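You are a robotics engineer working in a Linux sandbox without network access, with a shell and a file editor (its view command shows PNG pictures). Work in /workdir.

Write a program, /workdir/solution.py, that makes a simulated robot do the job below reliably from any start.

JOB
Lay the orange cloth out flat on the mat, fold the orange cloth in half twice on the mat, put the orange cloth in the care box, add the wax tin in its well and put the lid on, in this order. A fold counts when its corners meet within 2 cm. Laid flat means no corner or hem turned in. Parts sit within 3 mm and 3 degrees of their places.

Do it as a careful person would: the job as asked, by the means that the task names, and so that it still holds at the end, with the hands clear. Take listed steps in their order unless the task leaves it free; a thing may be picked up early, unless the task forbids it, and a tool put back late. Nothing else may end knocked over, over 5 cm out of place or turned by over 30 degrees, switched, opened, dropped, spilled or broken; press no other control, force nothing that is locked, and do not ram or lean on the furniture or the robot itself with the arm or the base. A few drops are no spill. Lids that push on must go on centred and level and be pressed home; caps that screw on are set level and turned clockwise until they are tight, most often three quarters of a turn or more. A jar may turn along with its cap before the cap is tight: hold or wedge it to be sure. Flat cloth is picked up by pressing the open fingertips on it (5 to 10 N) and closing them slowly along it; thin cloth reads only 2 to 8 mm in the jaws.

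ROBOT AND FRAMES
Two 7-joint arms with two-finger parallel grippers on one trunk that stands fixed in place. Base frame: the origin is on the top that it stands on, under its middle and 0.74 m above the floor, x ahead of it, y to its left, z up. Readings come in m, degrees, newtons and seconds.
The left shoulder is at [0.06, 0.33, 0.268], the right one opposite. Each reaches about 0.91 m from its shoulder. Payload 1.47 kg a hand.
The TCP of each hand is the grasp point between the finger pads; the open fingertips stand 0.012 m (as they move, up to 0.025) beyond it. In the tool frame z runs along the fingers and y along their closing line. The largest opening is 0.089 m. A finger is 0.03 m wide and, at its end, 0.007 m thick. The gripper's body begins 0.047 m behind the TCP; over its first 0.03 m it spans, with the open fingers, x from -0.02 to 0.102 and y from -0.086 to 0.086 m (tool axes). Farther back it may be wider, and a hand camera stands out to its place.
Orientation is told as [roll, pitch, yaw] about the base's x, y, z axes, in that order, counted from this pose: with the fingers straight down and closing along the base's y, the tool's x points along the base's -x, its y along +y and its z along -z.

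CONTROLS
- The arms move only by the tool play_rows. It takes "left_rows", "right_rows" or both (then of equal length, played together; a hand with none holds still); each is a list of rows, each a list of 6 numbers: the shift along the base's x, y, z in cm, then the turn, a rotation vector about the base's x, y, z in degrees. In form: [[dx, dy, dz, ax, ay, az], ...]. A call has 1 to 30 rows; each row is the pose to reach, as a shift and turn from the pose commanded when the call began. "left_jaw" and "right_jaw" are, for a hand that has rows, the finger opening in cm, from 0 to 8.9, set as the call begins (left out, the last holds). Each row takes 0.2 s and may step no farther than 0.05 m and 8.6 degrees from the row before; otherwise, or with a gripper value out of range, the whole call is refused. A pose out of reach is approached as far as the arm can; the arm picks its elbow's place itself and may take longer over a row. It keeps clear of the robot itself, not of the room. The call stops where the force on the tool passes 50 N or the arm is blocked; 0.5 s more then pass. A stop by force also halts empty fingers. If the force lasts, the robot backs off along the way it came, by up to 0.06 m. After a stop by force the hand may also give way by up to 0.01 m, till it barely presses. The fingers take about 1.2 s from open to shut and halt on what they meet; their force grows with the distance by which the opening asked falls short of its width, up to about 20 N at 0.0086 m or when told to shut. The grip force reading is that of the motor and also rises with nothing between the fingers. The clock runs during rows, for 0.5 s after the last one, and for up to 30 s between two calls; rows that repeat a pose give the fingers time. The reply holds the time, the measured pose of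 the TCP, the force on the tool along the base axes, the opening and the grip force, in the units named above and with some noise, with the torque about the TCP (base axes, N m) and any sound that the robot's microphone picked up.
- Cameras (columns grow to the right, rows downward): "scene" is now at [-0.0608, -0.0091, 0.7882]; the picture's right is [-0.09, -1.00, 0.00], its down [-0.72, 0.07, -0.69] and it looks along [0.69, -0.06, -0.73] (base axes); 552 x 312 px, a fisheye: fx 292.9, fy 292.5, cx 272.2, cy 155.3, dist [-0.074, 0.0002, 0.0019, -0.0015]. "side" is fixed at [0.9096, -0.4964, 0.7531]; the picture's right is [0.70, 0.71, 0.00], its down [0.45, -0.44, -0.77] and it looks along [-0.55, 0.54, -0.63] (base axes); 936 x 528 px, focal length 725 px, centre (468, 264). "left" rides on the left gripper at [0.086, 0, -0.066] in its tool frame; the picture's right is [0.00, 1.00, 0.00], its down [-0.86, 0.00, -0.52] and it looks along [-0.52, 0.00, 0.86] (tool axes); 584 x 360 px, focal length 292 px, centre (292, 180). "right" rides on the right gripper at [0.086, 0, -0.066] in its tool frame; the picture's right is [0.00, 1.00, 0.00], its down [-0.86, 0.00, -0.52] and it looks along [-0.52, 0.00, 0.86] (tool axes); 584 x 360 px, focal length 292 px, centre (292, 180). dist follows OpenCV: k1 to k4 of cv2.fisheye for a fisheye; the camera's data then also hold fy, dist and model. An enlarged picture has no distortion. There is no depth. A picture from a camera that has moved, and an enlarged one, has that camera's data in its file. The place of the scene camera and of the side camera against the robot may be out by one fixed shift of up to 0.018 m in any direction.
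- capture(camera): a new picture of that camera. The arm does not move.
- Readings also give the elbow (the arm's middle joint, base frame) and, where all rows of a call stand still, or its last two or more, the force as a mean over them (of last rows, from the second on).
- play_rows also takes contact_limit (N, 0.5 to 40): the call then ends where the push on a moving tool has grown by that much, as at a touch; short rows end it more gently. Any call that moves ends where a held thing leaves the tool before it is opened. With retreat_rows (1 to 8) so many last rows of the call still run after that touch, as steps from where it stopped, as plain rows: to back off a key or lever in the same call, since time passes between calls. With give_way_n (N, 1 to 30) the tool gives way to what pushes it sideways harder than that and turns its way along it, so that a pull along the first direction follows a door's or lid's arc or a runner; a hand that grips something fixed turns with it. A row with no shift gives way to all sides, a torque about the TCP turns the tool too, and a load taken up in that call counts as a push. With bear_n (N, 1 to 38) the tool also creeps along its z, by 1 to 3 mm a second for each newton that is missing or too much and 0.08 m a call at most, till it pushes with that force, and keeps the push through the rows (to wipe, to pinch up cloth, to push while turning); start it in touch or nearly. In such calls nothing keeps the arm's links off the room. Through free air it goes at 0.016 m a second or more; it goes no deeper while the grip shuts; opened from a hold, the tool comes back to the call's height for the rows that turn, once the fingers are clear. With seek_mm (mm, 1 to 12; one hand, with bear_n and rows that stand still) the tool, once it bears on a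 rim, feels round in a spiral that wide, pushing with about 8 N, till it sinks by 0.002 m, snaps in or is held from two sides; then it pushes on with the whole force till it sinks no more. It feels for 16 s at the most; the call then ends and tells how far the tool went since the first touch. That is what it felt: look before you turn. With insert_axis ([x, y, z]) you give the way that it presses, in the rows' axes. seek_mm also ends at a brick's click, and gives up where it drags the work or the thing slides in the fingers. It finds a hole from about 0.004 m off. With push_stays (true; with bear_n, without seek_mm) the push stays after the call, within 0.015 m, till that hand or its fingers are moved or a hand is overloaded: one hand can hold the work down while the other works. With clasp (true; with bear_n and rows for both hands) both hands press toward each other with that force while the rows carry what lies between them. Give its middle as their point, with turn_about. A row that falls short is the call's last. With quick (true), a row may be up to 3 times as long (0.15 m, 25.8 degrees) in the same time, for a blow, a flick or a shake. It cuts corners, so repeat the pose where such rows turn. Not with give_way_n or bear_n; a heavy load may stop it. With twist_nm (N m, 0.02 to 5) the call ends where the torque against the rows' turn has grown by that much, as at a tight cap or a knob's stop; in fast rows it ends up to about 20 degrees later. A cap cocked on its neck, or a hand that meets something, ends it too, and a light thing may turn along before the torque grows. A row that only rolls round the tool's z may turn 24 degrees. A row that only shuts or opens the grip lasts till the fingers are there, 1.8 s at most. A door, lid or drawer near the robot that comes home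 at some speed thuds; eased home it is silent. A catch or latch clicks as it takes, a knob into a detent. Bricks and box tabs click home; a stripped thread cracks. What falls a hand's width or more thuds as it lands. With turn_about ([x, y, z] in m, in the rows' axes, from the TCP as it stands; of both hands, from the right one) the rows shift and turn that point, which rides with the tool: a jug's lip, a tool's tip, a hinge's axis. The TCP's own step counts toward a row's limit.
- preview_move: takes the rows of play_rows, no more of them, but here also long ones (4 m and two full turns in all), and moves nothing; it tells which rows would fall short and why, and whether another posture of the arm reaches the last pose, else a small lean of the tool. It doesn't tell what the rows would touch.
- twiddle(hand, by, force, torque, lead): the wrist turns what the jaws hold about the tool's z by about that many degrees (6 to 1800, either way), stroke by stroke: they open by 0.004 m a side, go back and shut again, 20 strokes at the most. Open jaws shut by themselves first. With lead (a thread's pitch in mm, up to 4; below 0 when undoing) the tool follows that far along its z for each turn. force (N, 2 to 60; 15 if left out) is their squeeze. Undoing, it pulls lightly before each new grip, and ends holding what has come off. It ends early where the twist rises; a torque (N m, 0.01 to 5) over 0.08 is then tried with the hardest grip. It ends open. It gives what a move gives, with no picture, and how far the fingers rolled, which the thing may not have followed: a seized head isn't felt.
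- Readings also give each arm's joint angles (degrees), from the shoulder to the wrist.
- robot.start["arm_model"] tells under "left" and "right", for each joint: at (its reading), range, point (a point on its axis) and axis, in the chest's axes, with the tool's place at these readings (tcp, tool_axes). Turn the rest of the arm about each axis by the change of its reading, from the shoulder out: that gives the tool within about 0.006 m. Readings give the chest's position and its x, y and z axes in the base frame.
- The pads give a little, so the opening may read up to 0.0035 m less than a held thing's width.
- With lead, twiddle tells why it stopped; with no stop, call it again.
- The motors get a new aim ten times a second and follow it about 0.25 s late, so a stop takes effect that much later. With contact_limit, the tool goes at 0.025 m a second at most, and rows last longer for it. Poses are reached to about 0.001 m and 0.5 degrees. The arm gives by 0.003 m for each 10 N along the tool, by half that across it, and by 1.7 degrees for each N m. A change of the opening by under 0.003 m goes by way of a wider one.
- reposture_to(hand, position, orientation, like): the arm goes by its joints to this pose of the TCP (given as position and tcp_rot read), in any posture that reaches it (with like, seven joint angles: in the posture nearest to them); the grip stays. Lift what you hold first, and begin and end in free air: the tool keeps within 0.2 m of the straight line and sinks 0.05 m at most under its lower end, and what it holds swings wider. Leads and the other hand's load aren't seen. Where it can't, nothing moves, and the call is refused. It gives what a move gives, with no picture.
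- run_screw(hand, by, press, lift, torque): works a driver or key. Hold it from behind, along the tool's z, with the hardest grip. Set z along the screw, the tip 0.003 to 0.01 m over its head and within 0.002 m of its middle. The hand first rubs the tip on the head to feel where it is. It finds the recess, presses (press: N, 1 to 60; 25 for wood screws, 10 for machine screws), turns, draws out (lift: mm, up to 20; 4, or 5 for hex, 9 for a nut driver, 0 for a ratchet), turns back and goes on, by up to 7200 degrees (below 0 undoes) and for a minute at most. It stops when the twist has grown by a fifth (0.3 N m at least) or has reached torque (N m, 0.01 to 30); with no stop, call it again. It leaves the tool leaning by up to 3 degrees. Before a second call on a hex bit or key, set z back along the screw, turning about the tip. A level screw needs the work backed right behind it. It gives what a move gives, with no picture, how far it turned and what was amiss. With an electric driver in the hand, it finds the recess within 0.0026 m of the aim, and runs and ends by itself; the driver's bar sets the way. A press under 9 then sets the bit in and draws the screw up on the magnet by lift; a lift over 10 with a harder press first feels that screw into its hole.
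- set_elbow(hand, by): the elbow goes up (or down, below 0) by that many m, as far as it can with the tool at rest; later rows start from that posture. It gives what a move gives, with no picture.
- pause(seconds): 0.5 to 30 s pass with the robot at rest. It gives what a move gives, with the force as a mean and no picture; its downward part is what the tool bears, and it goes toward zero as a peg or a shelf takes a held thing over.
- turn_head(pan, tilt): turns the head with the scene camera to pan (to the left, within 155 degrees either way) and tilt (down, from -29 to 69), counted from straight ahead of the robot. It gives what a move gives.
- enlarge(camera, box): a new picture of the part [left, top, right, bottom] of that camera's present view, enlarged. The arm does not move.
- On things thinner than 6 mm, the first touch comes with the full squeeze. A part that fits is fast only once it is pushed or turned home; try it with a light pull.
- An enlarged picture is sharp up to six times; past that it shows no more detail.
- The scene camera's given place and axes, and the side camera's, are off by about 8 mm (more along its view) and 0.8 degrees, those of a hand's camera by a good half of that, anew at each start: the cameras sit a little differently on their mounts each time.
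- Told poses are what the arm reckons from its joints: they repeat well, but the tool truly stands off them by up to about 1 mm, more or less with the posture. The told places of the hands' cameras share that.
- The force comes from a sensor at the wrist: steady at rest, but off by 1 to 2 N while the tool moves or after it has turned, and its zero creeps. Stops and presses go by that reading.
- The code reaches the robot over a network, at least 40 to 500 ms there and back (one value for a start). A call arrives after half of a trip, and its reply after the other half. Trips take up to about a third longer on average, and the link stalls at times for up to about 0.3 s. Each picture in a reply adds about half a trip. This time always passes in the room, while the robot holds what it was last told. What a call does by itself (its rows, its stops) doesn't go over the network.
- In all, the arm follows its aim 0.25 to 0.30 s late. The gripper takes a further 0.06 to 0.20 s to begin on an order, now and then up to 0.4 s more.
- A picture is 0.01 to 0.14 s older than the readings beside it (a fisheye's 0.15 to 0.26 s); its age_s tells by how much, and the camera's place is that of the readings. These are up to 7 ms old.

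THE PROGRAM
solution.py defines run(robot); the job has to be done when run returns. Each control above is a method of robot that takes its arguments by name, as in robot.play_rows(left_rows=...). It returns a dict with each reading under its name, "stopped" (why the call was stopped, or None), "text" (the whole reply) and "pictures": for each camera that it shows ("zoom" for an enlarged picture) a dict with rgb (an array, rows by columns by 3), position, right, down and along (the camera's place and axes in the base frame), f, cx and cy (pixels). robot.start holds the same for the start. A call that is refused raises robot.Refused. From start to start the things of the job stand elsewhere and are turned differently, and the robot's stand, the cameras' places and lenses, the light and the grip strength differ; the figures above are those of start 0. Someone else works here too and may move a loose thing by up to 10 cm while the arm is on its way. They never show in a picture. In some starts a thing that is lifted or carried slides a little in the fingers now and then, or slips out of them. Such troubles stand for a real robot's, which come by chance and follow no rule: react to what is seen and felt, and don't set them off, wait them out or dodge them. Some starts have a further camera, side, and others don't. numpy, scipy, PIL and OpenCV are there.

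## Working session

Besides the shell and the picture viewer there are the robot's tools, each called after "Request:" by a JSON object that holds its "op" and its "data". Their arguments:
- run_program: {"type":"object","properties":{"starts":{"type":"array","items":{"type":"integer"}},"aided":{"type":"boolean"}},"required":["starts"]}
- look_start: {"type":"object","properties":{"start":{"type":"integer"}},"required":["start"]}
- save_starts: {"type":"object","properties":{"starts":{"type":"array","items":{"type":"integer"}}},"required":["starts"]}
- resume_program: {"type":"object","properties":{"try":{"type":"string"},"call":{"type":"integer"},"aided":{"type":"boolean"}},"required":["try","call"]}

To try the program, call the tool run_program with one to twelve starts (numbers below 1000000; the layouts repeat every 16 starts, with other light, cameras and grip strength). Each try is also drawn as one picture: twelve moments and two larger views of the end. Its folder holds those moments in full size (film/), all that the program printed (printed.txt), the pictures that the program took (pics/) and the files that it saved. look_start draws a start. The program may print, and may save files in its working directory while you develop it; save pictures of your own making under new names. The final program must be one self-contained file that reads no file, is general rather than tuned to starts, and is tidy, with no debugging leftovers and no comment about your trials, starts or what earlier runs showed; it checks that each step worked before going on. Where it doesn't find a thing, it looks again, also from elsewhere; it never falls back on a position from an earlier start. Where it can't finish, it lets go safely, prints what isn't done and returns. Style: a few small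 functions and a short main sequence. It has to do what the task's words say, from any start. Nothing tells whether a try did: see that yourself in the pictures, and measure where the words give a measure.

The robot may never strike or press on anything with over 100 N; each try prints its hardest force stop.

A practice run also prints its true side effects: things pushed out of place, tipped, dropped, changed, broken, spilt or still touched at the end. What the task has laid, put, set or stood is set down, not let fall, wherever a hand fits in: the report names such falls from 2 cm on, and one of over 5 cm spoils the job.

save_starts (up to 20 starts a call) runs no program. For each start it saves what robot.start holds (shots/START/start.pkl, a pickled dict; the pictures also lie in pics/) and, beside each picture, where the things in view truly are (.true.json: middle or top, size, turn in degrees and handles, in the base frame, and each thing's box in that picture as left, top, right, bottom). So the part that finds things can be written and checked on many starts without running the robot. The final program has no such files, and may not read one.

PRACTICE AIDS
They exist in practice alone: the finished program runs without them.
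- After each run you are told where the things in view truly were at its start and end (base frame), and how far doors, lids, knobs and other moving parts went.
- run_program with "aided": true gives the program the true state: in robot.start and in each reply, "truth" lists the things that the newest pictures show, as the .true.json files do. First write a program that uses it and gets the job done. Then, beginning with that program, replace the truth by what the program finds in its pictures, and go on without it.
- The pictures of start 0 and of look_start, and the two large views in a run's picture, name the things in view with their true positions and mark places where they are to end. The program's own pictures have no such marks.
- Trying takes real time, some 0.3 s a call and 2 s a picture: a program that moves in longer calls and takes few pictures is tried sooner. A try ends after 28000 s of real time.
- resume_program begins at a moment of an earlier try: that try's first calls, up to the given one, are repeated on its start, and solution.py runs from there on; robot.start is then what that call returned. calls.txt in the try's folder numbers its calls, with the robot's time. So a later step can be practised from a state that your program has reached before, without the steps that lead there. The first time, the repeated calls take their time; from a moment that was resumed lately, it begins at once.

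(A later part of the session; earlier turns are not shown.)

```bash
cd /workdir; cat fin/e_cloth.py
```

```text
# ---------------------------------------------------------------- seeing the cloth

SIDE = .295
Tip = namedtuple('Tip', 'xy angle inward')


def orange(view):
    """Which pixels show the cloth."""
    red, blue = view.tint[..., 0], view.tint[..., 1]
    strong = (red > .6) & (red - blue > 1)
    redness = view.rgb[..., 0].astype(np.float32) - view.rgb[..., 1] * np.exp(view.camera.balance(view.rgb)[0] + .15)
    level = np.percentile(redness[strong], 60) if strong.any() else 255
    return (np.clip(redness / level, 0, 1) * (red > .4) * (red - blue > .5)).astype(np.float32)


class Cloth:
    """The cloth's outline from above, in counter-clockwise steps of 2 mm."""

    def __init__(self, view, near, z=.005, half=.36):
        self.view, self.grid = view, Map(near, half, .001, z)
        mask = (self.grid.draw(view, orange(view)) > .45).astype(np.uint8)
        mask = cv2.morphologyEx(mask, cv2.MORPH_CLOSE, np.ones((7, 7), np.uint8))
        core = np.argwhere(cv2.erode(mask, np.ones((35, 35), np.uint8)))[::50, ::-1].astype(float)
        contours = [contour for contour in cv2.findContours(mask, cv2.RETR_EXTERNAL, cv2.CHAIN_APPROX_NONE)[0]
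                    if any(cv2.pointPolygonTest(contour, point, False) > 0 for point in core)]
        contour = max(contours, key=cv2.contourArea, default=np.zeros((1, 1, 2), np.int32))
        self.share = cv2.contourArea(contour) * (self.grid.cell / SIDE) ** 2
        if self.share > .05:
            self.mask = cv2.drawContours(np.zeros_like(mask), [contour], -1, 1, -1).astype(np.float32)
            self.middle = self.grid.xy(np.argwhere(self.mask).mean(0)[::-1])
            ring = self.grid.xy(gaussian_filter1d(contour[::-1, 0].astype(float), 1.5, axis=0, mode='wrap'))
            length = np.cumsum(norm(ring - np.roll(ring, 1, 0)))
            self.outline = np.array([np.interp(np.arange(0, length[-1], .002), length, v) for v in ring.T]).T

    def covers(self, xy):
        return sample(self.mask, self.grid.pixel(xy) + .5)

    def tips(self):
        """The points of the outline that stick out."""
        def angles(steps):
            back, ahead = (np.roll(self.outline, k, 0) - self.outline for k in (steps, -steps))
            return np.degrees(np.arctan2(cross(ahead, back), (ahead * back).sum(1))) % 360

        def inward(xy):
            around = way(np.arange(0, 360, 6)).T * np.array([.02, .035, .05])[:, None, None]
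            return heading((around * self.covers(xy + around)[..., None]).sum((0, 1)))
        angle = (angles(8) + angles(20)) / 2
        sharpest = (angle < 145) & (angle <= minimum_filter1d(angle, 25, mode='wrap'))
        return [Tip(xy, degrees, inward(xy)) for xy, degrees in zip(self.outline[sharpest], angle[sharpest])]

    def quad(self):
        """The corners of four straight lines fitted to the outline."""
        corners = cv2.boxPoints(cv2.minAreaRect(self.outline.astype(np.float32)))
        for _ in range(2):
            starts, ways = corners, unit(np.roll(corners, -1, 0) - corners)
            side = abs(cross(ways, self.outline[:, None] - starts)).argmin(1)
            if np.bincount(side, minlength=4).min() < 5:
                break
            lines = np.array([cv2.fitLine(self.outline[side == k].astype(np.float32), cv2.DIST_L1, 0, 1e-4, 1e-4)[:, 0]
                              for k in range(4)])
            ways, starts, before = lines[:, :2], lines[:, 2:], np.roll(lines, 1, 0)
            corners = starts + ways * (cross(before[:, 2:] - starts, before[:, :2]) / cross(ways, before[:, :2]))[:, None]
        return corners

    def is_flat(self, least):
        """Whether it shows at least that share of its area, four full sides and four corners."""
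        corners = self.quad()
        gaps = norm(corners[:, None] - self.outline).min(1)
        return self.share > least and norm(corners - np.roll(corners, 1, 0)).min() > least * SIDE and gaps.max() < .01


def spot_cloth(views):
    """Where the views show most of the cloth's colour."""
    grid = Map(*WORK_AREA, .005, .01)
    amount = cv2.GaussianBlur(sum(grid.draw(view, orange(view)) for view in views), (0, 0), 8)
    return grid.xy(np.unravel_index(amount.argmax(), amount.shape)[::-1])


def see_cloth(rig, near):
    """The cloth from straight above; the table is searched if it is not near the given place."""
    searches = wide_searches(rig)
    for _ in range(5):
        cloth = Cloth(look_at(rig, near, .54), near)
        if cloth.share <= .05:
            near = spot_cloth(next(searches, [cloth.view]))
        elif norm(cloth.middle - near) > .13:
            near = cloth.middle
        else:
            return cloth
    raise Trouble('the cloth was not found')


# ---------------------------------------------------------------- handling the cloth

CLOTH_TOP, TABLE_EDGE = .0045, .21
BAY, BAY_HALF, BOX_FLOOR = np.array([0, -.029]), np.array([.0975, .0935]), .005
SIGNS = {'left': 1, 'right': -1}


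def work_spot(mat):
    """The place on the mat, near its middle, where both hands work with ease."""
    away = mat.xy - SHOULDER['left']
    return mat.xy + np.clip(max(0, .4 - norm(away)) * unit(away), -.035, .035)


def pitched(hand, xy, facing):
    """Tool axes that put both fingertips on the table, or None."""
    return leaned(hand, at(xy, CLOTH_TOP), hand_down(facing), facing, 32)


def touch_down(rig, grips, opening, force):
    """Presses the open fingertips on the cloth; grips gives each hand's place and tool axes."""
    def poses(gap, apart=np.zeros(2)):
        return {hand: tip_pose(at(xy + SIGNS[hand] * apart, CLOTH_TOP + gap + .015 * abs(axes[2, 0])), axes, opening)
                for hand, (xy, axes) in grips.items()}
    between = grips['left'][0] - grips['right'][0] if len(grips) > 1 else np.ones(2)
    rig.travel(poses(.09, unit(between) * np.clip(.25 - norm(between), 0, .1) / 2), opening)
    rig.move({hand: [pose] for hand, pose in poses(.04).items()}, .03)
    rig.move({hand: [pose] for hand, pose in poses(.002).items()}, .01, contact_limit=9)
    if max(rig.tip(hand)[2] for hand in grips) > .03:
        rig.shift(grips, .1 * UP)
        raise Trouble('something is in the way of the fingers')
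    press(rig, grips, force)


def has_cloth(rig, hands):
    return all(.001 < rig.opening(hand) < .025 for hand in hands)


def pinch(rig, grips, opening=.06):
    """Gathers cloth between the fingers; tells whether every hand has some."""
    touch_down(rig, grips, opening, 9)
    if rig.hold(grips, 4, jaw=0, bear_n=9):
        rig.hold(grips, 4, jaw=0)
    st(rig, 'pinch', grips) #D
    if has_cloth(rig, grips):
        return True
    let_go(rig, grips, opening)
    return False


class Hold:
    """One or two hands that hold the cloth and carry it as one."""

    def __init__(self, rig, hands, upright=False):
        self.rig, self.hands = rig, list(hands)
        self.middle = np.mean([rig.tip(hand)[:2] for hand in hands], 0)
        self.line = heading(rig.tip('left') - rig.tip('right'))
        self.axes = {hand: hand_down(split(rig.axes(hand))[0]) if upright else rig.axes(hand) for hand in hands}
        self.span = self.spacing()

    def spacing(self):
        return norm(self.rig.tip('left') - self.rig.tip('right')) * (len(self.hands) - 1)

    def go(self, keys, step=.035, **options):
        """Each key is a place, a height, a turn about the vertical and a further tilt as a matrix."""
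        waypoints = {hand: [] for hand in self.hands}
        for (xy, z, spin, tilt), hand in product(keys, self.hands):
            tip = at(xy + SIGNS[hand] * self.span / 2 * way(self.line + spin), z)
            axes = leaned(hand, tip, tilt @ turn(np.radians(spin) * UP) @ self.axes[hand])
            if axes is None:
                raise Trouble(f'the {hand} hand cannot reach that far with the cloth')
            waypoints[hand].append(tip_pose(tip, axes))
        stop = self.rig.move(waypoints, step, **options)
        if stop and 'left the tool' not in stop and not options:
            raise Trouble(f'the cloth could not be carried: {stop}')

    def lift(self, xy, z, spin):
        self.go([(self.middle + share * (xy - self.middle), height * z, share * spin, LEVEL)
                 for share, height in ((0, .15), (.2, .55), (.5, .85), (.75, 1), (1, 1))], .045)

    def tighten(self, xy, z, spin, most):
        """Draws the hands apart until the cloth between them is taut."""
        self.span = most
        self.go([(xy, z, spin, LEVEL)], .005, contact_limit=1.5)
        self.span = self.spacing() - .005

    def lay(self, end, toward, spin, profile):
        """Lays the hanging cloth down; the profile gives the way left to go, the height and the roll."""
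        self.go([(end - left * way(toward), z, spin, leaning(roll, toward)) for left, z, roll in profile])

    def release(self, opening, toward, reach):
        """Opens the fingers and draws them off forward, which tips the gathered edge over."""
        self.rig.hold(self.hands, 2, jaw=opening)
        self.rig.shift(self.hands, at(reach * way(toward), .012), at(reach * way(toward), .1), step=.025)


# ---------------------------------------------------------------- laying the cloth flat

# For each kind of spread: how far before the mat's middle it ends, the stroke's length, its first and last height.
STROKES = {'diagonal': (.15, .23, .21, .014), 'side': (.16, .25, .245, .014), 'hem': (.235, .305, .27, .004)}


def pinch_place(cloth, tip, facing, deeper):
    """The place nearest to a tip where both fingertips stand on cloth; a narrow tip is taken astride."""
    feet = np.array(list(product((-.013, 0, .013), (-.035, -.03, .03, .035)))) @ np.array([way(facing), way(facing + 90)])
    places = Map(tip.xy, .056, .002, 0).points[..., :2].reshape(-1, 2)
    distance = np.where(cloth.covers(places[:, None] + feet).min(1) > .5, norm(places - tip.xy), 1)
    return deeper * way(tip.inward) + (places[distance.argmin()] if distance.min() < .056 else tip.xy + .035 * way(tip.inward))


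def grip_choices(cloth, mat, hand, tip, line, deeper, spin=0):
    """Pinches at a tip that close about square to a line and allow a later turn, as (cost, place, tool axes)."""
    choices = []
    for facing in line + np.add.outer((0, 180), (-45, -30, -15, 0, 15, 30, 45)).ravel():
        xy = pinch_place(cloth, tip, facing, deeper)
        axes, twist = pitched(hand, xy, facing), wrap(facing - bearing(hand, xy))
        later = twist + spin + wrap(bearing(hand, xy) - bearing(hand, work_spot(mat)))
        if axes is not None and max(abs(twist), abs(later)) < 145 and mat.local(xy)[1] > .03 - TABLE_EDGE:
            choices.append((3 * np.sin(np.radians(facing - line)) ** 2 + abs(axes[2, 0]), xy, axes))
    return sorted(choices, key=lambda choice: choice[0])


def pair_grips(cloth, mat, right, left, deeper):
    """The cost and the grips for two tips, with room for the hands and arms beside each other."""
    along = unit(left.xy - right.xy)
    if min(norm(np.linspace(SHOULDER[hand], near.xy, 20) - far.xy).min()
           for hand, near, far in (('left', left, right), ('right', right, left))) < .14:
        return np.inf, None

    def room(axes, inward):
        return max(.06, .12 * max(axes[:2, 0] @ inward, 0) + .086 * abs(axes[:2, 1] @ inward)) - .07 * axes[:2, 2] @ inward

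    choices = [grip_choices(cloth, mat, hand, tip, heading(along), deeper, wrap(mat.yaw - heading(along)))
               for hand, tip in zip(HANDS, (left, right))]
    return min(((a[0] + b[0], {'left': a[1:], 'right': b[1:]}) for a, b in product(*choices)
                if norm(a[1] - b[1]) > .015 + room(a[2], -along) + room(b[2], along)),
               key=lambda plan: plan[0], default=(np.inf, None))


def draw_out(rig, mat, hand, inward):
    """Drags the cloth, which leaves the hand toward inward, out over the mat; a corner ends up trailing."""
    park(rig, other(hand))
    toward = (mat.yaw + 90) / 2
    end = work_spot(mat) + .15 * way(toward)
    start = at(end - .5 * way(toward), .4)
    sides = bearing(hand, start), bearing(hand, end)
    slack = 142 - abs(sides[1] - sides[0]) / 2
    twist = np.clip(wrap(split(rig.axes(hand))[0] + toward + 180 - inward - np.mean(sides)), -slack, slack)
    rig.shift([hand], max(.01, .22 - rig.tip(hand)[2]) * UP)
    if has_cloth(rig, [hand]):
        rig.travel({hand: tip_pose(start, leaned(hand, start, hand_down(np.mean(sides) + twist)))})
        Hold(rig, [hand], upright=True).lay(end, toward, 0, ((.44, .32, 0), (.32, .23, 0), (.18, .14, 0), (.07, .065, 0), (0, .012, 0)))
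    if not has_cloth(rig, [hand]):
        return 'lost', []
    let_go(rig, [hand], .04)
    return 'trail', [end]


def trail(rig, cloth, mat, handled, deeper, chance):
    """Picks the cloth up by the tip that is likeliest a corner, and drags it out."""
    def cost(tip):
        return tip.angle / 40 - norm(tip.xy - np.mean(handled or [cloth.middle], 0)) / .05 + chance.normal(0, .3)
    for tip, hand in product(sorted(cloth.tips(), key=cost), ('right', 'left')):
        choices = grip_choices(cloth, mat, hand, tip, tip.inward, deeper)
        if choices and norm(tip.xy - SHOULDER[hand]) < .7 and abs(bearing(hand, tip.xy) + 10 * SIGNS[hand]) < 82:
            dbg(rig, cloth, {hand: choices[0][1:]}, .06, 'trail') #D
            park(rig, other(hand))
            return draw_out(rig, mat, hand, tip.inward) if pinch(rig, {hand: choices[0][1:]}) else ('lost', [])
    raise Trouble('the cloth is out of reach')


def spread(rig, mat, grips, kind):
    """Hangs the cloth between both hands and lays it toward the table's edge, a hem even over that edge."""
    if not pinch(rig, grips):
        return 'lost', []
    hold, toward = Hold(rig, HANDS, upright=True), mat.yaw - 90
    lane = mat.local(work_spot(mat))[0] * (1 if kind == 'hem' else 2)
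    top, spin = mat.point([lane, STROKES[kind][1] - STROKES[kind][0]]), wrap(mat.yaw - hold.line)
    hold.span -= .004
    hold.lift(top, .31, spin)
    span0 = hold.span #D
    if has_cloth(rig, HANDS):
        hold.tighten(top, .31, spin, .37)
        log('   span %.3f %.3f' % (span0, hold.span)); st(rig, 'taut'); hung(rig) #D
    holding = [hand for hand in HANDS if has_cloth(rig, [hand])]
    if len(holding) < 2:
        return draw_out(rig, mat, holding[0], mat.yaw + 90 + 90 * SIGNS[holding[0]]) if holding else ('lost', [])
    if kind == 'hem' and not .21 < hold.span < .29:
        kind = 'side'
    reach, length, high, low = STROKES[kind]
    hold.lay(mat.point([lane, -reach]), toward, spin, [(share * length, max(low, height * high), 0) for share, height in
                                                       ((1, 1), (.8, .83), (.5, .55), (.25, .28), (.07, .1), (0, 0))])
    handled = [rig.tip(hand)[:2] for hand in HANDS]
    if kind == 'hem':
        hold.release(.03, toward, .045)
    else:
        let_go(rig, HANDS, .045)
    return kind, handled


def pair_plans(cloth, mat, last, handled, deeper, chance):
    """Ways to take the cloth by two tips that may be corners, as (cost, grips, kind of spread)."""
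    for right, left in permutations(cloth.tips(), 2):
        along, angles = left.xy - right.xy, np.array([right.angle, left.angle])
        length, offsets = norm(along), cross(unit(along), cloth.outline - right.xy)
        stale = np.array([any(norm(tip.xy - place) < .1 for place in handled) for tip in (right, left)])
        doubt = (np.maximum(angles - 108, 0) / (20 + 30 * stale)).sum() + (0, .5, 2)[stale.sum()] + chance.normal(0, .15)
        cost = doubt + max(.27 - length, 2 * (length - .31), 0) / .05 + min(offsets.max(), -offsets.min()) / .03
        kind = 'hem' if cloth.share > .6 and offsets.mean() < 0 else 'side'
        if last == 'trail':
            cost, kind = min((cost + 1, kind), (doubt + max(.34 - length, 0) / .035, 'diagonal'))
        if length > .17 and cost < 3 and abs(wrap(heading(along) - (mat.yaw + 90) / 2)) < 88:
            strain, grips = pair_grips(cloth, mat, right, left, deeper)
            yield cost + strain / 2 + abs(wrap(heading(along) - mat.yaw)) / 120, grips, kind


def draw_in(rig, cloth, mat):
    """Slides the cloth squarely on to the mat by its near hem, if that hem lies flat."""
    corners = cloth.quad()
    right, left = sorted(corners[np.argsort(mat.local(corners)[:, 1])[2:]], key=lambda corner: mat.local(corner)[0])
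    gaps = norm(np.array([right, left])[:, None] - cloth.outline).min(1)
    if norm(left - right) < .965 * SIDE or gaps.max() > .009 or cloth.share < .6:
        return False
    along, front = unit(left - right), way(mat.yaw - 90)
    line = mat.yaw if cloth.share < .9 else heading(along)
    hem = mat.xy + np.clip(2 * (work_spot(mat) - mat.xy), -.024, .024) - (SIDE / 2 + .004) * way(line - 90)
    offsets = hem + np.outer((1, -1), (SIDE / 2 + .003) * way(line)) - [left, right]
    places = {'left': left - .062 * along + .04 * front, 'right': right + .062 * along + .04 * front}
    grips = {hand: (xy, leaned(hand, at(xy + offset - .04 * front, 0), hand_down(mat.yaw - 90), mat.yaw - 90))
             for (hand, xy), offset in zip(places.items(), offsets)}
    dbg(rig, cloth, grips, .07, 'draw') #D
    touch_down(rig, grips, .07, 7)
    st(rig, 'pressed') #D
    rig.move({hand: [(rig.position(hand) + at(offset, 0), rig.axes(hand))] for hand, offset in zip(HANDS, offsets)}, .011)
    st(rig, 'drawn') #D
    rig.shift(HANDS, .1 * UP)
    return True


def take_out(rig, cloth, mat, box):
    """Takes the cloth out of the box again."""
    places = box.point(BAY + Map(np.zeros(2), .045, .005, 0).points[..., :2].reshape(-1, 2))
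    xy = places[np.argmin(norm(places - cloth.middle) - cloth.covers(places[None])[0])]
    park(rig, 'right')
    if pinch(rig, {'left': (xy, hand_down(box.yaw - 90))}):
        return draw_out(rig, mat, 'left', box.yaw)
    return 'lost', []


def lay_flat(rig, mat, box, chance, moves):
    """Works on the cloth until it lies flat on the mat."""
    last, handled, misses, draws, hems = '', [], 0, 0, 0
    near = spot_cloth(sweep(rig, 'left'))
    for _ in moves:
        cloth = see_cloth(rig, near)
        flat, reach = cloth.is_flat(max(.98 - .01 * draws, .945)), mat.local(cloth.outline)
        if flat and abs(reach).max() < mat.half[0] + .002:
            dbg(rig, cloth, {}, 0, 'FLAT') #D
            return cloth
        near, deeper = work_spot(mat), .01 * (misses % 3)
        if last != 'redraw' and (flat or reach[:, 1].min() < .01 - TABLE_EDGE) and draw_in(rig, cloth, mat):
            last, handled, draws, hems = 'redraw' if last == 'draw' else 'draw', [], draws + 1, 0
            continue
        cost, *plan = min(pair_plans(cloth, mat, last, handled, deeper, chance), key=lambda plan: plan[0], default=[np.inf])
        if box.distance(cloth.middle) == 0:
            dbg(rig, cloth, {}, 0, 'out') #D
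            move = take_out(rig, cloth, mat, box)
        elif cost < {'trail': 1.8, 'diagonal': 3.2}.get(last, 2.6) and norm(cloth.middle - near) < .2 and hems < 3:
            dbg(rig, cloth, plan[0], .06, '%s %.1f' % (plan[1], cost)) #D
            move = spread(rig, mat, *plan)
        else:
            move = trail(rig, cloth, mat, handled, deeper, chance)
        last, handled, misses = (last, handled, misses + 1) if move[0] == 'lost' else (*move, 0)
        hems = (hems + (move[0] == 'hem')) * (move[0] != 'trail')
    raise Trouble('the cloth did not come to lie flat')
```

```bash
cd /workdir; cat fin/e_fold.py fin/f_parts.py fin/g_main.py
```

```text
# ---------------------------------------------------------------- folding and packing the cloth

def middles(cloth, line):
    """The middles of the two opposite sides that follow each other along a heading."""
    corners = cloth.quad()
    halves = (corners + np.roll(corners, 1, 0)) / 2
    ahead = np.argmax((halves - np.roll(halves, 2, 0)) @ way(line))
    return halves[ahead - 2], halves[ahead]


def see_folded(rig, near, long_side):
    """The cloth from above, checked to be a neat rectangle half as wide as when open."""
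    cloth = see_cloth(rig, near)
    dbg(rig, cloth, {}, 0, 'FOLDED', .2); gaps(rig, 'FOLD%d' % (1 if long_side > .2 else 2)) #D
    for k in ((-.075, .075) if long_side > .2 else (0,)): keep(rig, cloth.view, cloth.middle + [0, k], 'FOLD%d' % (1 if long_side > .2 else 2)) #D
    corners = cloth.quad()
    excess = np.sort(norm(corners - np.roll(corners, 1, 0))) - np.repeat([SIDE / 2, long_side], 2)
    if excess.min() < -.014 or excess.max() > .016 or norm(corners[:, None] - cloth.outline).min(1).max() > .02:
        raise Trouble('a fold did not come out neatly')
    return cloth


def folding_spot(mat, box):
    """Where on the mat the half-folded cloth lies well for both hands, away from the box."""
    room = mat.half - .005 - abs(mat.axes()) @ [.08, .15]
    return mat.point(np.clip([-mat.local(box.xy)[0], mat.local([.37, .12])[1]], -room, room))


def fold_once(rig, cloth, mat, spot):
    """Lifts the cloth by its middle line, so that the halves hang together, and lays it down forward."""
    right, left = middles(cloth, mat.yaw)
    line = heading(left - right)
    places = {'left': left - .016 * way(line), 'right': right + .016 * way(line)}
    if not pinch(rig, {hand: (xy, pitched(hand, xy, line)) for hand, xy in places.items()}):
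        raise Trouble('the cloth was not caught for the first fold')
    hold = Hold(rig, HANDS)
    top, spin = spot - [.14, 0], wrap(90 - hold.line)
    hold.go([(hold.middle, .06, 0, LEVEL), (hold.middle, .16, 0, LEVEL), (top, .17, spin, LEVEL)], .03)
    if has_cloth(rig, HANDS):
        hold.tighten(top, .17, spin, hold.span + .02)
        hold.span += .004
    st(rig, 'hang') #D
    hold.lay(spot + [.06, 0], 0, spin, ((.195, .135, -5), (.13, .1, -15), (.06, .05, -25), (0, .016, -30)))
    hold.release(.02, 0, .035)
    return see_folded(rig, spot, SIDE)


def scoop(rig, edge, inward, roll, rise, lead, thickness):
    """One finger pins the cloth while the other pushes its edge into an arch, so that every layer is gripped."""
    opening, along = .058, way(inward)
    touch_down(rig, {'left': (edge + .025 * along, leaning(roll, inward) @ hand_down(inward - 90))}, opening, 7)
    st(rig, 'pinned', ['left']); peek(rig, at(edge, .01), .05) #D
    step = (opening - .035) / round((opening - .035) / .006)
    while opening > .036:
        opening -= step
        slide(rig, ['left'], step / 2 * along, 7, jaw=opening)
    st(rig, 'arched', ['left']); peek(rig, at(edge, .01), .05) #D
    position, axes = rig.pose('left')
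    for narrower, up in ((.026, rise), (.014, .002), (0, 0)):
        position, opening = position + at(lead * (opening - narrower) / 2 * along, up), narrower
        if rig.move({'left': [(position, axes)] * 2}, .006, jaw=opening):
            rig.move({'left': [(position, axes)] * 2}, .006, jaw=opening)
        peek(rig, at(edge, .01), .05) #D
    st(rig, 'scooped', ['left']); gaps(rig, 'scooped'); peek(rig, rig.tip('left'), .1) #D
    if not thickness < rig.opening('left') < .025:
        raise Trouble('not every layer of the cloth was caught')
    return Hold(rig, ['left'], upright=True)


def smooth(rig, xy, toward, facing, opening, length):
    """Strokes the top layer toward its hem, ending at a place."""
    axes, ahead = hand_down(facing), way(toward)
    path = [tip_pose(at(xy - (length + back) * ahead, z), axes, opening) for back, z in ((.035, .08), (.03, .026), (0, .016))]
    rig.travel({'left': path[0]}, opening)
    rig.move({'left': path[1:]}, .02)
    press(rig, ['left'], 4)
    slide(rig, ['left'], length * ahead, 3, 3 + int(length / .008))
    rig.shift(['left'], .08 * UP)


def fold_again(rig, cloth):
    """Carries one end of the half-folded cloth over to the other."""
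    start, goal = middles(cloth, 90)
    toward, middle = heading(goal - start), (start + goal) / 2
    corner = goal - .03 * way(toward) + .055 * way(toward + 90)
    touch_down(rig, {'left': (corner, hand_down(toward - 90))}, .01, 4)
    slide(rig, ['left'], Q['pre'] * way(toward + 12), 4, 4)
    rig.shift(['left'], .06 * UP)
    gaps(rig, 'shifted'); peek(rig, at(middle, 0), .12) #D
    hold = scoop(rig, start, toward, 1.8, .008, 1.4, .0032)
    arc = ((-.085, .035, 0), (-.047, .075, 0), (0, .09, -10), (.042, .075, -20), (Q['end'] - .02, .04, -30), (Q['end'], .02, -35))
    hold.go([(middle + ahead * way(toward) + .02 * max(ahead, 0) * way(toward + 90), z, 0, leaning(roll, toward))
             for ahead, z, roll in arc], .025)
    hold.release(.035, toward, .04)
    gaps(rig, 'released'); peek(rig, at(goal - .07 * way(toward), 0), .1) #D
    smooth(rig, goal - Q['stop'] * way(toward) + Q['aside'] * way(toward + 90), toward, toward, WIDE, Q['stroke'])
    gaps(rig, 'stroked'); peek(rig, at(goal - .07 * way(toward), 0), .1) #D
    return see_folded(rig, (middle + goal) / 2, SIDE / 2)


def pack(rig, cloth, box):
    """Takes the cloth by its first fold and trails it in over the box's far rim."""
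    find(rig, box)
    hems, fold = middles(cloth, 0)
    inward, bay = heading(hems - fold), box.point(BAY)
    hold = scoop(rig, fold + Q['pside'] * way(inward - 90), inward, Q['roll'], Q['prise'], Q['plead'], .0066)
    spin, end = wrap(box.yaw - inward), box.point(BAY - [Q['pend'], Q['pside']])
    hold.go([(hold.middle, z, 0, LEVEL) for z in (.04, .19)], .035)
    st(rig, 'hang', ['left']); gaps(rig, 'hang'); peek(rig, rig.tip('left') - .04 * UP, .1) #D
    hold.lay(end, box.yaw + 180, spin, ((.168, .19, 0), (.168, .16, 0), (.118, .12, 0), (.068, .09, 0), (.023, .065, 0), (.003, .04, 0), (0, Q['pz'], 0)))
    if not has_cloth(rig, ['left']):
        raise Trouble('the cloth slipped out')
    gaps(rig, 'down'); peek(rig, at(bay, .03)) #D
    let_go(rig, ['left'], .05)
    gaps(rig, 'laid'); peek(rig, at(bay, .03)) #D
    packed = Cloth(rig.look('left', bay, .4), bay, .015, .2)
    dbg(rig, packed, {}, 0, 'PACKED', .2); gaps(rig, 'PACKED'); log('   bay', abs(box.local(packed.outline) - BAY).max(0)) #D
    keep(rig, packed.view, bay, 'PACKED') #D
    if not .2 < packed.share < .29 or (abs(box.local(packed.outline) - BAY) > BAY_HALF + .006).any():
        raise Trouble('the cloth does not lie neatly in the box')


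# ---------------------------------------------------------------- tin and lid

WELL = np.array([.0673, .0963])
TIN_WIDTH, TIN_GRIP, TIN_ROLL = .046, .01, 20
KNOB_TOP, KNOB_GRIP, KNOB_WIDTH, PLUG_DEPTH = .039, .019, .03, .006


def twist_of(hand, pose):
    return wrap(split(pose[1])[0] - bearing(hand, pose[0]))


def in_reach(hand, pose):
    return .175 < stretch(hand, *pose) < .62 and abs(twist_of(hand, pose)) < 140


def is_clear(rig, hand, pose):
    """Whether the arm gets down to a pose without meeting the robot itself."""
    rotation = np.degrees(swing(rig.axes(hand), pose[1]))
    rows = [[*100 * (pose[0] + rise * UP - rig.position(hand)), *rotation] for rise in (.12, 0)]
    return 'every row is in reach' in rig.robot.preview_move(**{hand + '_rows': np.round(rows, 2).tolist()})['text']


def grasps(hand, thing, height, width, pitches, twists=(0, -30, 30, -60, 60, -90, 90)):
    """Poses of the tool that close squarely on a thing's axis at a height, the plainest first."""
    tip = thing.solid([0, 0], height)
    for pitch, twist in product(pitches, twists):
        pose = tip_pose(tip, thing.tilt() @ hand_down(bearing(hand, tip) + twist, pitch), width)
        if in_reach(hand, pose):
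            yield pose


def pitches(most):
    return sorted(range(-most, most + 1, 5), key=abs)


def holds(rig, hand, width):
    return -.007 < rig.opening(hand) - width < .004


def take(rig, hand, thing, pose, width):
    """Grips the thing at a pose, after a last look at a small one."""
    if pose is None:
        raise Trouble(f'the {thing.name} is out of reach')
    rig.travel({hand: (pose[0] + .1 * UP, pose[1])}, WIDE)
    if thing.round:
        seen = thing.xy
        if not sight(thing, rig.view(hand)) or norm(thing.xy - seen) > .015:
            raise Trouble(f'the {thing.name} has been moved')
        log('   last look', thing.xy - seen, thing.pose - true_pose(rig, thing)) #D
        pose = pose[0] + at(thing.xy - seen, 0), pose[1]
    blocked = (rig.move({hand: [(pose[0] + .035 * UP, pose[1])]}, .03, jaw=width + .03)
               or rig.move({hand: [pose]}, .01, contact_limit=8))
    if not blocked:
        rig.hold([hand], 2, jaw=width + .004)
        rig.hold([hand], 4, jaw=0)
    st(rig, 'took', [hand]); truth(rig, thing) #D
    if blocked or not holds(rig, hand, width):
        raise Trouble(f'the {thing.name} was not caught')


def moved(thing, pose, foot, spin):
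    """Where the tool goes to stand a thing, which it grips at a pose, level at a place and turned by some degrees."""
    rotation = turn(np.radians(spin) * UP) @ thing.tilt().T
    return foot + rotation @ (pose[0] - thing.solid([0, 0], 0)), rotation @ pose[1]


def carry(rig, hand, thing, goal, obstacles):
    """Takes a held thing to above a pose, clear of the arm's base and as low as the things on the way allow."""
    level, width = rig.position(hand)[2] - thing.pose[3] + .017, rig.opening(hand)

    def raised(position, axes, radius):
        xy = SHOULDER[hand] + max(radius, norm(position[:2] - SHOULDER[hand])) * way(bearing(hand, position))
        need = max(other.top - max(other.distance(xy) - norm(thing.half) - .03, 0) / 2 for other in obstacles)
        return at(xy, level + max(need, 0)), axes
    stop = rig.move({hand: [raised(rig.position(hand), thing.tilt().T @ rig.axes(hand), 0)]}, .03)
    arc = rig.arc(hand, *goal)
    stop = stop or rig.move({hand: [raised(*arc(share), norm(thing.half) + .1) for share in np.linspace(0, 1, 12)]}, .035)
    st(rig, 'carried', [hand]); truth(rig, thing) #D
    if stop or abs(rig.opening(hand) - width) > .004:
        raise Trouble(f'the {thing.name} did not stay in the hand')


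def set_down(rig, hand, pose):
    """Lowers a held thing to a pose, the last part by feel; returns how far above that it stopped."""
    rig.move({hand: [(pose[0] + .018 * UP, pose[1])]}, .02)
    rig.move({hand: [pose]}, .004, contact_limit=4)
    return rig.position(hand)[2] - pose[0][2]


def put_on_mat(rig, hand, thing, mat, obstacles):
    """Stands the thing that the hand has just gripped on the mat."""
    spot = mat.xy + .06 * unit(SHOULDER['right'] - mat.xy)
    spin = bearing(hand, spot) - bearing(hand, thing.xy)
    goal = moved(thing, rig.pose(hand), at(spot, -.006), spin)
    carry(rig, hand, thing, goal, obstacles)
    set_down(rig, hand, goal)
    let_go(rig, [hand], .07)
    thing.pose = np.r_[spot, thing.yaw + spin, mat.top, 0, 0]


def rub_home(rig, home, force):
    """Presses on a part and rubs it round in growing circles until the fingertips are down at a height."""
    for radius in (0, .002, .0035, .006):
        if radius:
            circle = [[*100 * radius * way(side), 0, 0, 0, 0] for side in range(0, 361, 30)]
            rig.command({'left': circle + [STILL]}, bear_n=force)
        press(rig, ['left'], force)
        log('   rub', radius, '%.4f' % (rig.tip('left')[2] - home), rig.force('left')) #D
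        if rig.tip('left')[2] < home + .002:
            return rig.tip('left')[2] > home - .003
    return False


def press_home(rig, top, facing, force):
    """Presses on a part with the shut fingers; tells whether its top is down where it belongs."""
    axes = leaned('left', top, hand_down(facing))
    rig.travel({'left': tip_pose(top + .06 * UP, axes)}, 0)
    rig.hold(['left'], 2)
    set_down(rig, 'left', tip_pose(top, axes))
    seated = rub_home(rig, top[2], force)
    rig.shift(['left'], .1 * UP)
    return seated


def well_pose(box, pitch):
    """The pose that holds the tin in its well, rolled so that the outer finger clears the box's wall."""
    roll = leaning(TIN_ROLL, box.yaw)
    foot = at(box.point(WELL - [.0014, 0]), BOX_FLOOR + .002 + TIN_WIDTH / 2 * np.sin(np.radians(TIN_ROLL)))
    return tip_pose(foot + roll @ UP * (.032 - TIN_GRIP), roll @ hand_down(box.yaw - 90, pitch), TIN_WIDTH)


def crowding(pose, box):
    """By how much the fingers, opened for the tin, come too near to the box's walls."""
    points = pose[0] + np.array([(0, 0), *product((-.016, .016), (-.05, .05))]) @ pose[1].T[:2]
    outside = (abs(box.local(points)) - box.half).max(1) + .004
    return max(.009 - (outside * np.sign(outside[0])).min(), 0)


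def fetch_tin(rig, tin, box, lid, mat):
    """Takes the tin to its well, or to the mat if no grip serves for the well; tells whether it is at the well."""
    hand = 'left' if tin.xy[1] > .02 or mat.distance(tin.xy) == 0 else 'right'
    park(rig, other(hand))
    raised = min(box.distance(tin.xy), lid.distance(tin.xy)) == 0
    tin.pose[3], height = mat.top * (mat.distance(tin.xy) == 0) + .012 * raised, tin.top - TIN_GRIP
    plans = [(pose, well_pose(box, pitch)) for pitch in pitches(25) if in_reach('left', well_pose(box, pitch))
             for pose in grasps(hand, tin, height, TIN_WIDTH, [pitch]) if hand == 'left' and not raised]
    plans += [(pose, None) for pose in grasps(hand, tin, height - .006, TIN_WIDTH, pitches(45))]
    plans.sort(key=lambda plan: round(crowding(plan[0], box) / .004))
    pose, goal = next((plan for plan in plans if is_clear(rig, hand, plan[0])), (None, None))
    log('   tin plan', hand, pose and split(pose[1]), goal is not None) #D
    take(rig, hand, tin, pose, TIN_WIDTH)
    if goal is None:
        put_on_mat(rig, hand, tin, mat, [box, lid])
        return False
    carry(rig, hand, tin, goal, [box, lid])
    short = set_down(rig, hand, goal)
    st(rig, 'tin down %.4f' % short, ['left']); truth(rig, tin, box); sidezoom(rig, goal[0], .06) #D
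    rig.hold([hand], 3, jaw=TIN_WIDTH + .005)
    truth(rig, tin, box) #D
    rig.shift([hand], -.03 * goal[1][:, 2], .07 * UP - .03 * goal[1][:, 2], step=.02)
    tin.pose[:4] = *box.point(WELL), 0, BOX_FLOOR
    return True


def put_tin(rig, tin, box, lid, mat):
    """Stands the tin in its well and presses it home."""
    find(rig, box)
    for _ in range(3):
        find(rig, tin)
        if norm(tin.xy - box.point(WELL)) < .02 or fetch_tin(rig, tin, box, lid, mat):
            break
    else:
        raise Trouble('the wax tin did not get to its well')
    seated = press_home(rig, at(tin.xy, BOX_FLOOR + tin.top), box.yaw - 90, 5)
    truth(rig, tin, box) #D
    if not seated:
        raise Trouble('the wax tin does not sit in its well')


def lid_plans(lid, box):
    """Grips on the knob from which the lid can be turned and set on the box, as (cost, grip, goal)."""
    for pitch in pitches(30):
        for pose in grasps('left', lid, KNOB_GRIP, KNOB_WIDTH, [pitch], range(-135, 136, 15)):
            goal = moved(lid, pose, at(box.xy, box.top - PLUG_DEPTH), box.yaw - lid.yaw)
            if in_reach('left', goal):
                yield abs(pitch) + .05 * max(abs(twist_of('left', pose)), abs(twist_of('left', goal))), pose, goal


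def find_lid(rig, lid, box, mat):
    """Measures the lid; if it has come to lie on something, it is first laid on the mat."""
    view = find(rig, lid)
    if lid.pose[3] > .012:
        take(rig, 'left', lid, next(grasps('left', lid, KNOB_GRIP, KNOB_WIDTH, pitches(30)), None), KNOB_WIDTH)
        put_on_mat(rig, 'left', lid, mat, [box])
        view = find(rig, lid)
    lid.pose[3:] = mat.top * (mat.distance(lid.xy) == 0), 0, 0
    turn_by_print(lid, view, -1)


def put_lid(rig, lid, box, mat):
    """Sets the lid on the box and presses it home; if it does not go in, it is laid on the mat."""
    find_lid(rig, lid, box, mat)
    find(rig, box)
    find_lid(rig, lid, box, mat)
    _, pose, goal = min(lid_plans(lid, box), key=lambda plan: plan[0], default=(0, None, None))
    log('   lid plan', lid.pose - true_pose(rig, lid), box.pose - true_pose(rig, box)) #D
    take(rig, 'left', lid, pose, KNOB_WIDTH)
    carry(rig, 'left', lid, goal, [box])
    short = set_down(rig, 'left', goal)
    st(rig, 'lid down %.4f' % short, ['left']); truth(rig, lid, box); sidezoom(rig, goal[0], .13) #D
    lid.pose = box.pose + [0, 0, 0, box.top - PLUG_DEPTH, 0, 0]
    if not rub_home(rig, lid.pose[3] + KNOB_GRIP, 6):
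        put_on_mat(rig, 'left', lid, mat, [box])
        raise Trouble('the lid did not go on')
    let_go(rig, ['left'], .06)
    truth(rig, lid, box) #D
    if not press_home(rig, lid.solid([0, 0], KNOB_TOP), box.yaw - 90, 6):
        raise Trouble('the lid does not sit on the box')
    truth(rig, lid, box) #D


# ---------------------------------------------------------------- the job

def make_safe(rig):
    """Sets down whatever the hands hold, lets go and takes them out of the way."""
    with suppress(Trouble, rig.robot.Refused):
        for hand in HANDS:
            if rig.opening(hand) > .001 and rig.state[hand + '_gripper_force'] > 4:
                rig.shift([hand], min(0, .02 - rig.tip(hand)[2]) * UP, step=.02, contact_limit=4)
                rig.hold([hand], 3, jaw=min(rig.opening(hand) + .025, WIDE))
        rig.move({hand: [(at(rig.position(hand), max(rig.position(hand)[2], .2)), rig.axes(hand))] for hand in HANDS})
        rig.hold(HANDS, 1, jaw=WIDE)
        for hand in sorted(HANDS, key=lambda hand: -rig.position(hand)[2]):
            park(rig, hand)


def persist(rig, tries, step, *things):
    """Does a step, and begins it afresh as often as allowed when it goes wrong."""
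    for left in reversed(range(tries)):
        try:
            return step(rig, *things)
        except (Trouble, rig.robot.Refused) as trouble:
            log('TROUBLE', step.__name__, rig.state['clock'], trouble) #D
            make_safe(rig)
            if not left:
                raise Trouble(str(trouble)) from trouble


def stow_cloth(rig, mat, box, chance, moves):
    """Lays the cloth flat, folds it twice and packs it."""
    flat = lay_flat(rig, mat, box, chance, moves)
    half = fold_once(rig, flat, mat, folding_spot(mat, box))
    pack(rig, fold_again(rig, half), box)


def run(robot):
    robot = Spy(robot) #D
    rig, (mat, box, lid, tin) = Rig(robot), make_things()
    to_do = ['cloth laid flat, folded and packed', 'wax tin in its well', 'lid on']
    try:
        persist(rig, 2, survey, mat, box, [lid, tin])
        log('mat', mat.pose.tolist(), rig.cameras['left'].mount.tolist(), rig.cameras['left'].greens[0].tolist(), 'box', box.pose.tolist(), 'lid', lid.pose.tolist(), 'tin', tin.pose.tolist()) #D
        steps = ((10, stow_cloth, mat, box, np.random.default_rng(0), iter(range(MOVES))),
                 (8, put_tin, tin, box, lid, mat), (10, put_lid, lid, box, mat))
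        for step in steps:
            try: persist(rig, *step); log('DONE', step[1].__name__, rig.state['clock']) #D
            except Exception as e: import traceback; log('FAILED', step[1].__name__, traceback.format_exc()[-900:]); make_safe(rig) #D
            continue #D
            persist(rig, *step)
            to_do.pop(0)
        make_safe(rig)
    except Trouble as trouble:
        print(f'Stopped, because {trouble}. Not done: {"; ".join(to_do)}.')
```

```bash
cd /workdir; cat fin/z_debug.py; cat mkd.sh mkx.sh summ.sh show.sh; cat kp.py corners.py; cat src/x3.py; ls runs | tail -20
```

```text
# ======== debug wrapper (not part of the final program)
import pickle
np.set_printoptions(precision=4, suppress=True, linewidth=160)
_log=open('log.txt','w'); _tr=open('trace.txt','w'); _print=print
def log(*a): _print(*a,file=_log,flush=True)
class Spy:
    def __init__(s,robot): s.r=robot; s.start=robot.start; s.Refused=robot.Refused; s.truth={}; s.take(robot.start); s.n=0; s.clock=0
    def take(s,r):
        for t in r.get('truth') or []: s.truth[t['name']+('' if 'centre' in t else '_top')]=t
    def __getattr__(s,name):
        f=getattr(s.r,name)
        def g(**k):
            r=f(**k); s.n+=1; s.take(r)
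            if 'left_position' in r and name not in('capture','enlarge','preview_move'):
                s.clock=r['clock']; _tr.write('%.1f '%r['clock']+' | '.join('%s %s F%s o%s q%s'%tuple(r[h+k] for k in ('_position','_tcp_rot','_contact_force','_opening','_joint angles')) for h in HANDS)+' #%d\n'%s.n); _tr.flush()
            if r.get('stopped'): log('   STOP #%d'%s.n,r['clock'],r['stopped'][:130])
            return r
        return g
def sidezoom(rig,p,half=.07,cam='side'):
    if 'side' not in rig.robot.start['pictures'] and not hasattr(rig,'sp'):
        try: rig.sp=rig.robot.capture(camera='side')['pictures']['side']
        except Exception: return
    sp=rig.sp if hasattr(rig,'sp') else rig.robot.start['pictures']['side']
    d=np.array(p,float)-sp['position']; z=d@sp['along']; c=np.array([d@sp['right'],d@sp['down']])*sp['f']/z+[sp['cx'],sp['cy']]; k=half*sp['f']/z
    try: rig.robot.enlarge(camera='side',box=[int(v) for v in (max(0,c[0]-k*1.77),max(0,c[1]-k),min(935,c[0]+k*1.77),min(527,c[1]+k))])
    except Exception as e: log('zoom refused')
def st(rig,tag,hs=HANDS): log('  ',tag,*['%s F%s o=%.4f'%(rig.tip(h),rig.state[h+'_contact_force'],rig.opening(h)) for h in hs],'t',rig.state['clock'],'#',rig.robot.n)
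def true_pose(rig,thing):
    t=rig.robot.truth.get({'mat':'mat_top','lid':'box lid'}.get(thing.name,thing.name))
    if not t: return np.zeros(6)
    return np.r_[t.get('centre',t.get('top'))[:2],t['yaw'],0,0,0]
_N=[0]
def own(rig,tag=''):
    t=rig.robot.truth.get('orange cloth')
    if not t: return None
    c=np.array(t['own_corners']); log('   own',tag,t['own_corners'],t['lies_open'],t['top_z']); return c
def dbg(rig,cloth,grips,w,txt,half=.27):
    g=Map(cloth.middle,half,.001,.005); im=np.ascontiguousarray(g.draw(cloth.view,cloth.view.rgb)[::-1,::-1].transpose(1,0,2))
    I=lambda p:tuple((g.size-1-g.pixel(p)[::-1]).round().astype(int).tolist())
    for t,a,_ in cloth.tips(): cv2.putText(im,'%d'%a,I(t),0,.6,(255,255,255),2)
    log('#%d call %d t %.0f'%(_N[0],rig.robot.n,rig.state['clock']),txt,'share %.3f'%cloth.share); c=own(rig)
    if cloth.share>.2: q=cloth.quad(); log('   quad',norm(q-np.roll(q,1,0)),norm(q[:,None]-cloth.outline).min(1))
    if c is not None:
        for k,p in enumerate(c): cv2.circle(im,I(p),6,(0,255,255),2)
    for h,(p,R) in grips.items():
        x,y=unit(R[:2,0]),unit(R[:2,1])
        for sg in (-1,1): cv2.line(im,I(p+sg*y*(w/2+.0035)-x*.015),I(p+sg*y*(w/2+.0035)+x*.015),(255,0,255) if h=='left' else (60,120,255),6)
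    cv2.putText(im,txt,(5,g.size-10),0,1.3,(255,255,0),3)
    cv2.imwrite('dbg_%02d.png'%_N[0],im[...,::-1]); _N[0]+=1
def quick(robot):
    rig=Rig(Spy(robot)); mat,box,lid,tin=make_things()
    views=survey(rig,mat,[box,lid,tin]); log('mat',mat.pose.tolist(),rig.cameras['left'].mount.tolist(),rig.cameras['left'].greens[0].tolist(),'box',box.pose.tolist(),'lid',lid.pose.tolist(),'tin',tin.pose.tolist())
    return rig,mat,box,lid,tin,views
def gaps(rig,tag):
    rig.view('left'); t=rig.robot.truth.get('orange cloth')
    if not t: return
    c=np.array(t['own_corners']); d=norm(c[:,None]-c)
    log('   gaps',tag,(c*1000).round().astype(int).tolist(),(d[np.triu_indices(4,1)]*1000).round().astype(int).tolist(),t['lies_open'],t['top_z'])
def peek(rig,p,half=.12):
    if PEEK: sidezoom(rig,p,half)
PEEK=True
def resumed(robot,matpose,mount=None,green=None,boxpose=None):
    rig=Rig(Spy(robot)); mat,box,lid,tin=make_things(); mat.pose[:3]=matpose[:3]
    if mount: rig.cameras['left'].mount=np.array(mount)
    if green: rig.cameras['left'].greens=[np.array(green)]*5
    if boxpose: box.pose[:3]=boxpose[:3]; box.yaws=box.yaw+np.arange(-30,31,3)
    rig.hold(HANDS,1)
    return rig,mat,box,lid,tin
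def truth(rig,thing,box=None):
    rig.view('left'); T=rig.robot.truth; t=T.get({'lid':'box lid'}.get(thing.name,thing.name))
    if not t: return
    txt=''
    if box is not None and 'care box' in T:
        b=T['care box']; txt='in box %s yaw %.1f'%(np.array([way(b['yaw']),way(b['yaw']+90)])@(np.array(t['centre'][:2])-b['centre'][:2])-(WELL if thing.round else 0),wrap(t['yaw']-b['yaw']))
    log('      true',{k:v for k,v in t.items() if k not in('box','name','handles')},txt)
def hung(rig): rig.view('left'); own(rig,'hung')
_K=[0]
def keep(rig,view,xy,tag):
    hand=[h for h in HANDS if rig.cameras[h] is view.camera][0]
    z=rig.zoom(hand,view,at(xy,.01),.115); t=rig.robot.truth.get('orange cloth') or {}
    pic=lambda v:dict(rgb=v.rgb,f=v.focal,cx=v.middle[0],cy=v.middle[1],position=v.told_place,right=v.told_axes[0],down=v.told_axes[1],along=v.told_axes[2])
    pickle.dump(dict(tag=tag,xy=xy,zoom=pic(z),view=pic(view),mount=view.camera.mount,greens=view.camera.greens,truth=t),open('keep_%02d.pkl'%_K[0],'wb')); _K[0]+=1
./mk.sh fin/a_head.py fin/b_vision.py fin/c_motion.py fin/d_find.py fin/e_cloth.py fin/e_fold.py fin/f_parts.py fin/g_main.py fin/z_debug.py src/q.py "$@"
#!/bin/bash
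sed "/^def run/,\$d" fin/g_main.py > src/g.py
# mkx.sh RUN_startN experiment.py : builds a resume experiment with that run's calibration
python3 - "$1" <<'P'
import re,sys,json
m=[l for l in open('/workdir/runs/%s/log.txt'%sys.argv[1]) if l.startswith('mat ')][0]
open('/workdir/src/args.py','w').write('ARGS=%r\n'%[json.loads(x) for x in re.findall(r'\[[^\]]*\]',m)])
P
./mk.sh fin/a_head.py fin/b_vision.py fin/c_motion.py fin/d_find.py fin/e_cloth.py fin/e_fold.py fin/f_parts.py src/g.py fin/z_debug.py src/args.py src/q.py $2
for d in $(ls -d runs/$1_* | sort -t t -k3 -n); do echo == $d; grep -E "^#|TROUBLE|FAILED|DONE" $d/log.txt | sed -E 's/^#[0-9]+ call [0-9]+ t [0-9]+ //; s/ share /:/; s/Traceback.*//' | cut -c1-110| tr '\n' '|'; echo; done
#!/bin/bash
cd /workdir/runs/$(ls /workdir/runs | tail -1); date +%T; grep -v elbow log.txt; python3 ../../mont.py ${1:-3} ${2:-0.75} pics/*zoom.png dbg_*.png
import sys,json,glob,re,pickle
def log(*a): print(*a)
exec(''.join(open('fin/%s.py'%n).read() for n in ('a_head','b_vision','c_motion','d_find','e_cloth','e_fold')))
np.set_printoptions(precision=4,suppress=True,linewidth=200)
from tools import montage
def kept(runs,tags):
    for r in runs:
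      for d in sorted(glob.glob('runs/%s_*'%r),key=lambda s:int(s.split('start')[1])):
        for f in sorted(glob.glob(d+'/keep_*.pkl')):
            k=pickle.load(open(f,'rb'))
            if k['tag'] not in tags: continue
            cam=Camera(); cam.mount=k['mount']; cam.greens=list(k['greens'])*5
            c=np.array(k['truth']['own_corners']); D=np.sort(norm(c[:,None]-c)[np.triu_indices(4,1)])
            yield d.split('start')[1]+':'+f[-6:-4]+k['tag'][0]+k['tag'][-1],View(k['zoom'],cam),View(k['view'],cam),np.array(k['xy']),c,1000*(D[1] if k['tag']=='FOLD1' else D[-1])
if __name__=='__main__':
    ims=[]
    for name,z,v,xy,c,gap in kept(sys.argv[1].split(','),sys.argv[2].split(',')):
        g=Map(xy,.115,.0006,.008); im=np.ascontiguousarray(g.draw(z,z.rgb)[::-1,::-1].transpose(1,0,2))
        for p in c: cv2.circle(im,tuple((g.size-1-g.pixel(p)[::-1]).round().astype(int).tolist()),1,(0,255,255),1)
        cv2.putText(im,'%s %.0f'%(name,gap),(5,375),0,.7,(255,255,0),2); ims.append(im)
    montage(ims,5,'tmp/m.png')
import sys,glob,re,json,numpy as np
np.set_printoptions(linewidth=200)
for d in sorted(glob.glob('runs/%s_*'%sys.argv[1]),key=lambda s:int(s.split('start')[1])):
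    L=open(d+'/log.txt').read().splitlines(); print('==',d)
    yaw=45; b=[.661,.2654,45]; order=None
    for l in L:
        if l.startswith('mat '): b=json.loads(l.split(' box ')[1].split(' lid ')[0]); yaw=b[2]
        if 'scooped [' in l and 'gaps' not in l: print('   ',l.strip()[:90])
        m=re.match(r'\s+gaps (\w+) (\[\[.*\]\]) (\[.*\]) (\S+) (\S+)',l)
        if not m: continue
        tag=m.group(1); c=np.array(json.loads(m.group(2)),float); g=json.loads(m.group(3))
        if tag=='FOLD1' or order is None:
            st=np.argsort(c[:,1]); a,b_=st[:2],st[2:]
            # layer order in the finished quarter, bottom to top
            lo=b_[np.argmin(c[b_,2]+1e-3*c[b_,0])]; hi=b_[b_!=lo][0]
            adj=[k for k in a if (k-lo)%2==1][0]
            order=[lo,hi,a[a!=adj][0],adj]
        c=c[order if len(sys.argv)<3 else [int(k) for k in sys.argv[2]]]
        if tag in('down','laid','PACKED'):
            t=np.radians(yaw); u=np.array([np.cos(t),np.sin(t)]); v=np.array([u[1],-u[0]]); bay=np.array(b[:2])*1000+29*v
            c=np.c_[(c[:,:2]-bay)@v,(c[:,:2]-bay)@u,c[:,2]]
        print('  %-9s'%tag,' '.join('(%4d %4d %3d)'%tuple(p) for p in c),'max',max(g) if max(g)<150 else sorted(g)[1],m.group(4),m.group(5))
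def run(robot):
    rig,mat,box,lid,tin=resumed(robot,*ARGS[:4])
    cloth=Cloth(rig.view('left'),work_spot(mat))
    draw_in(rig,cloth,mat)
    cloth=see_cloth(rig,work_spot(mat)); dbg(rig,cloth,{},0,'after')
    half=fold_once(rig,cloth,mat,folding_spot(mat,box))
    global PEEK; PEEK=True
    try: fold_again(rig,half)
    except Trouble as t: log('TROUBLE',t)
057_start28
057_start29
057_start7
058_start18
059_start18
060_start32
060_start35
060_start36
060_start37
060_start38
060_start39
060_start41
060_start42
060_start43
060_start44
060_start45
060_start47
061_start18
062_start18
063_start47
```

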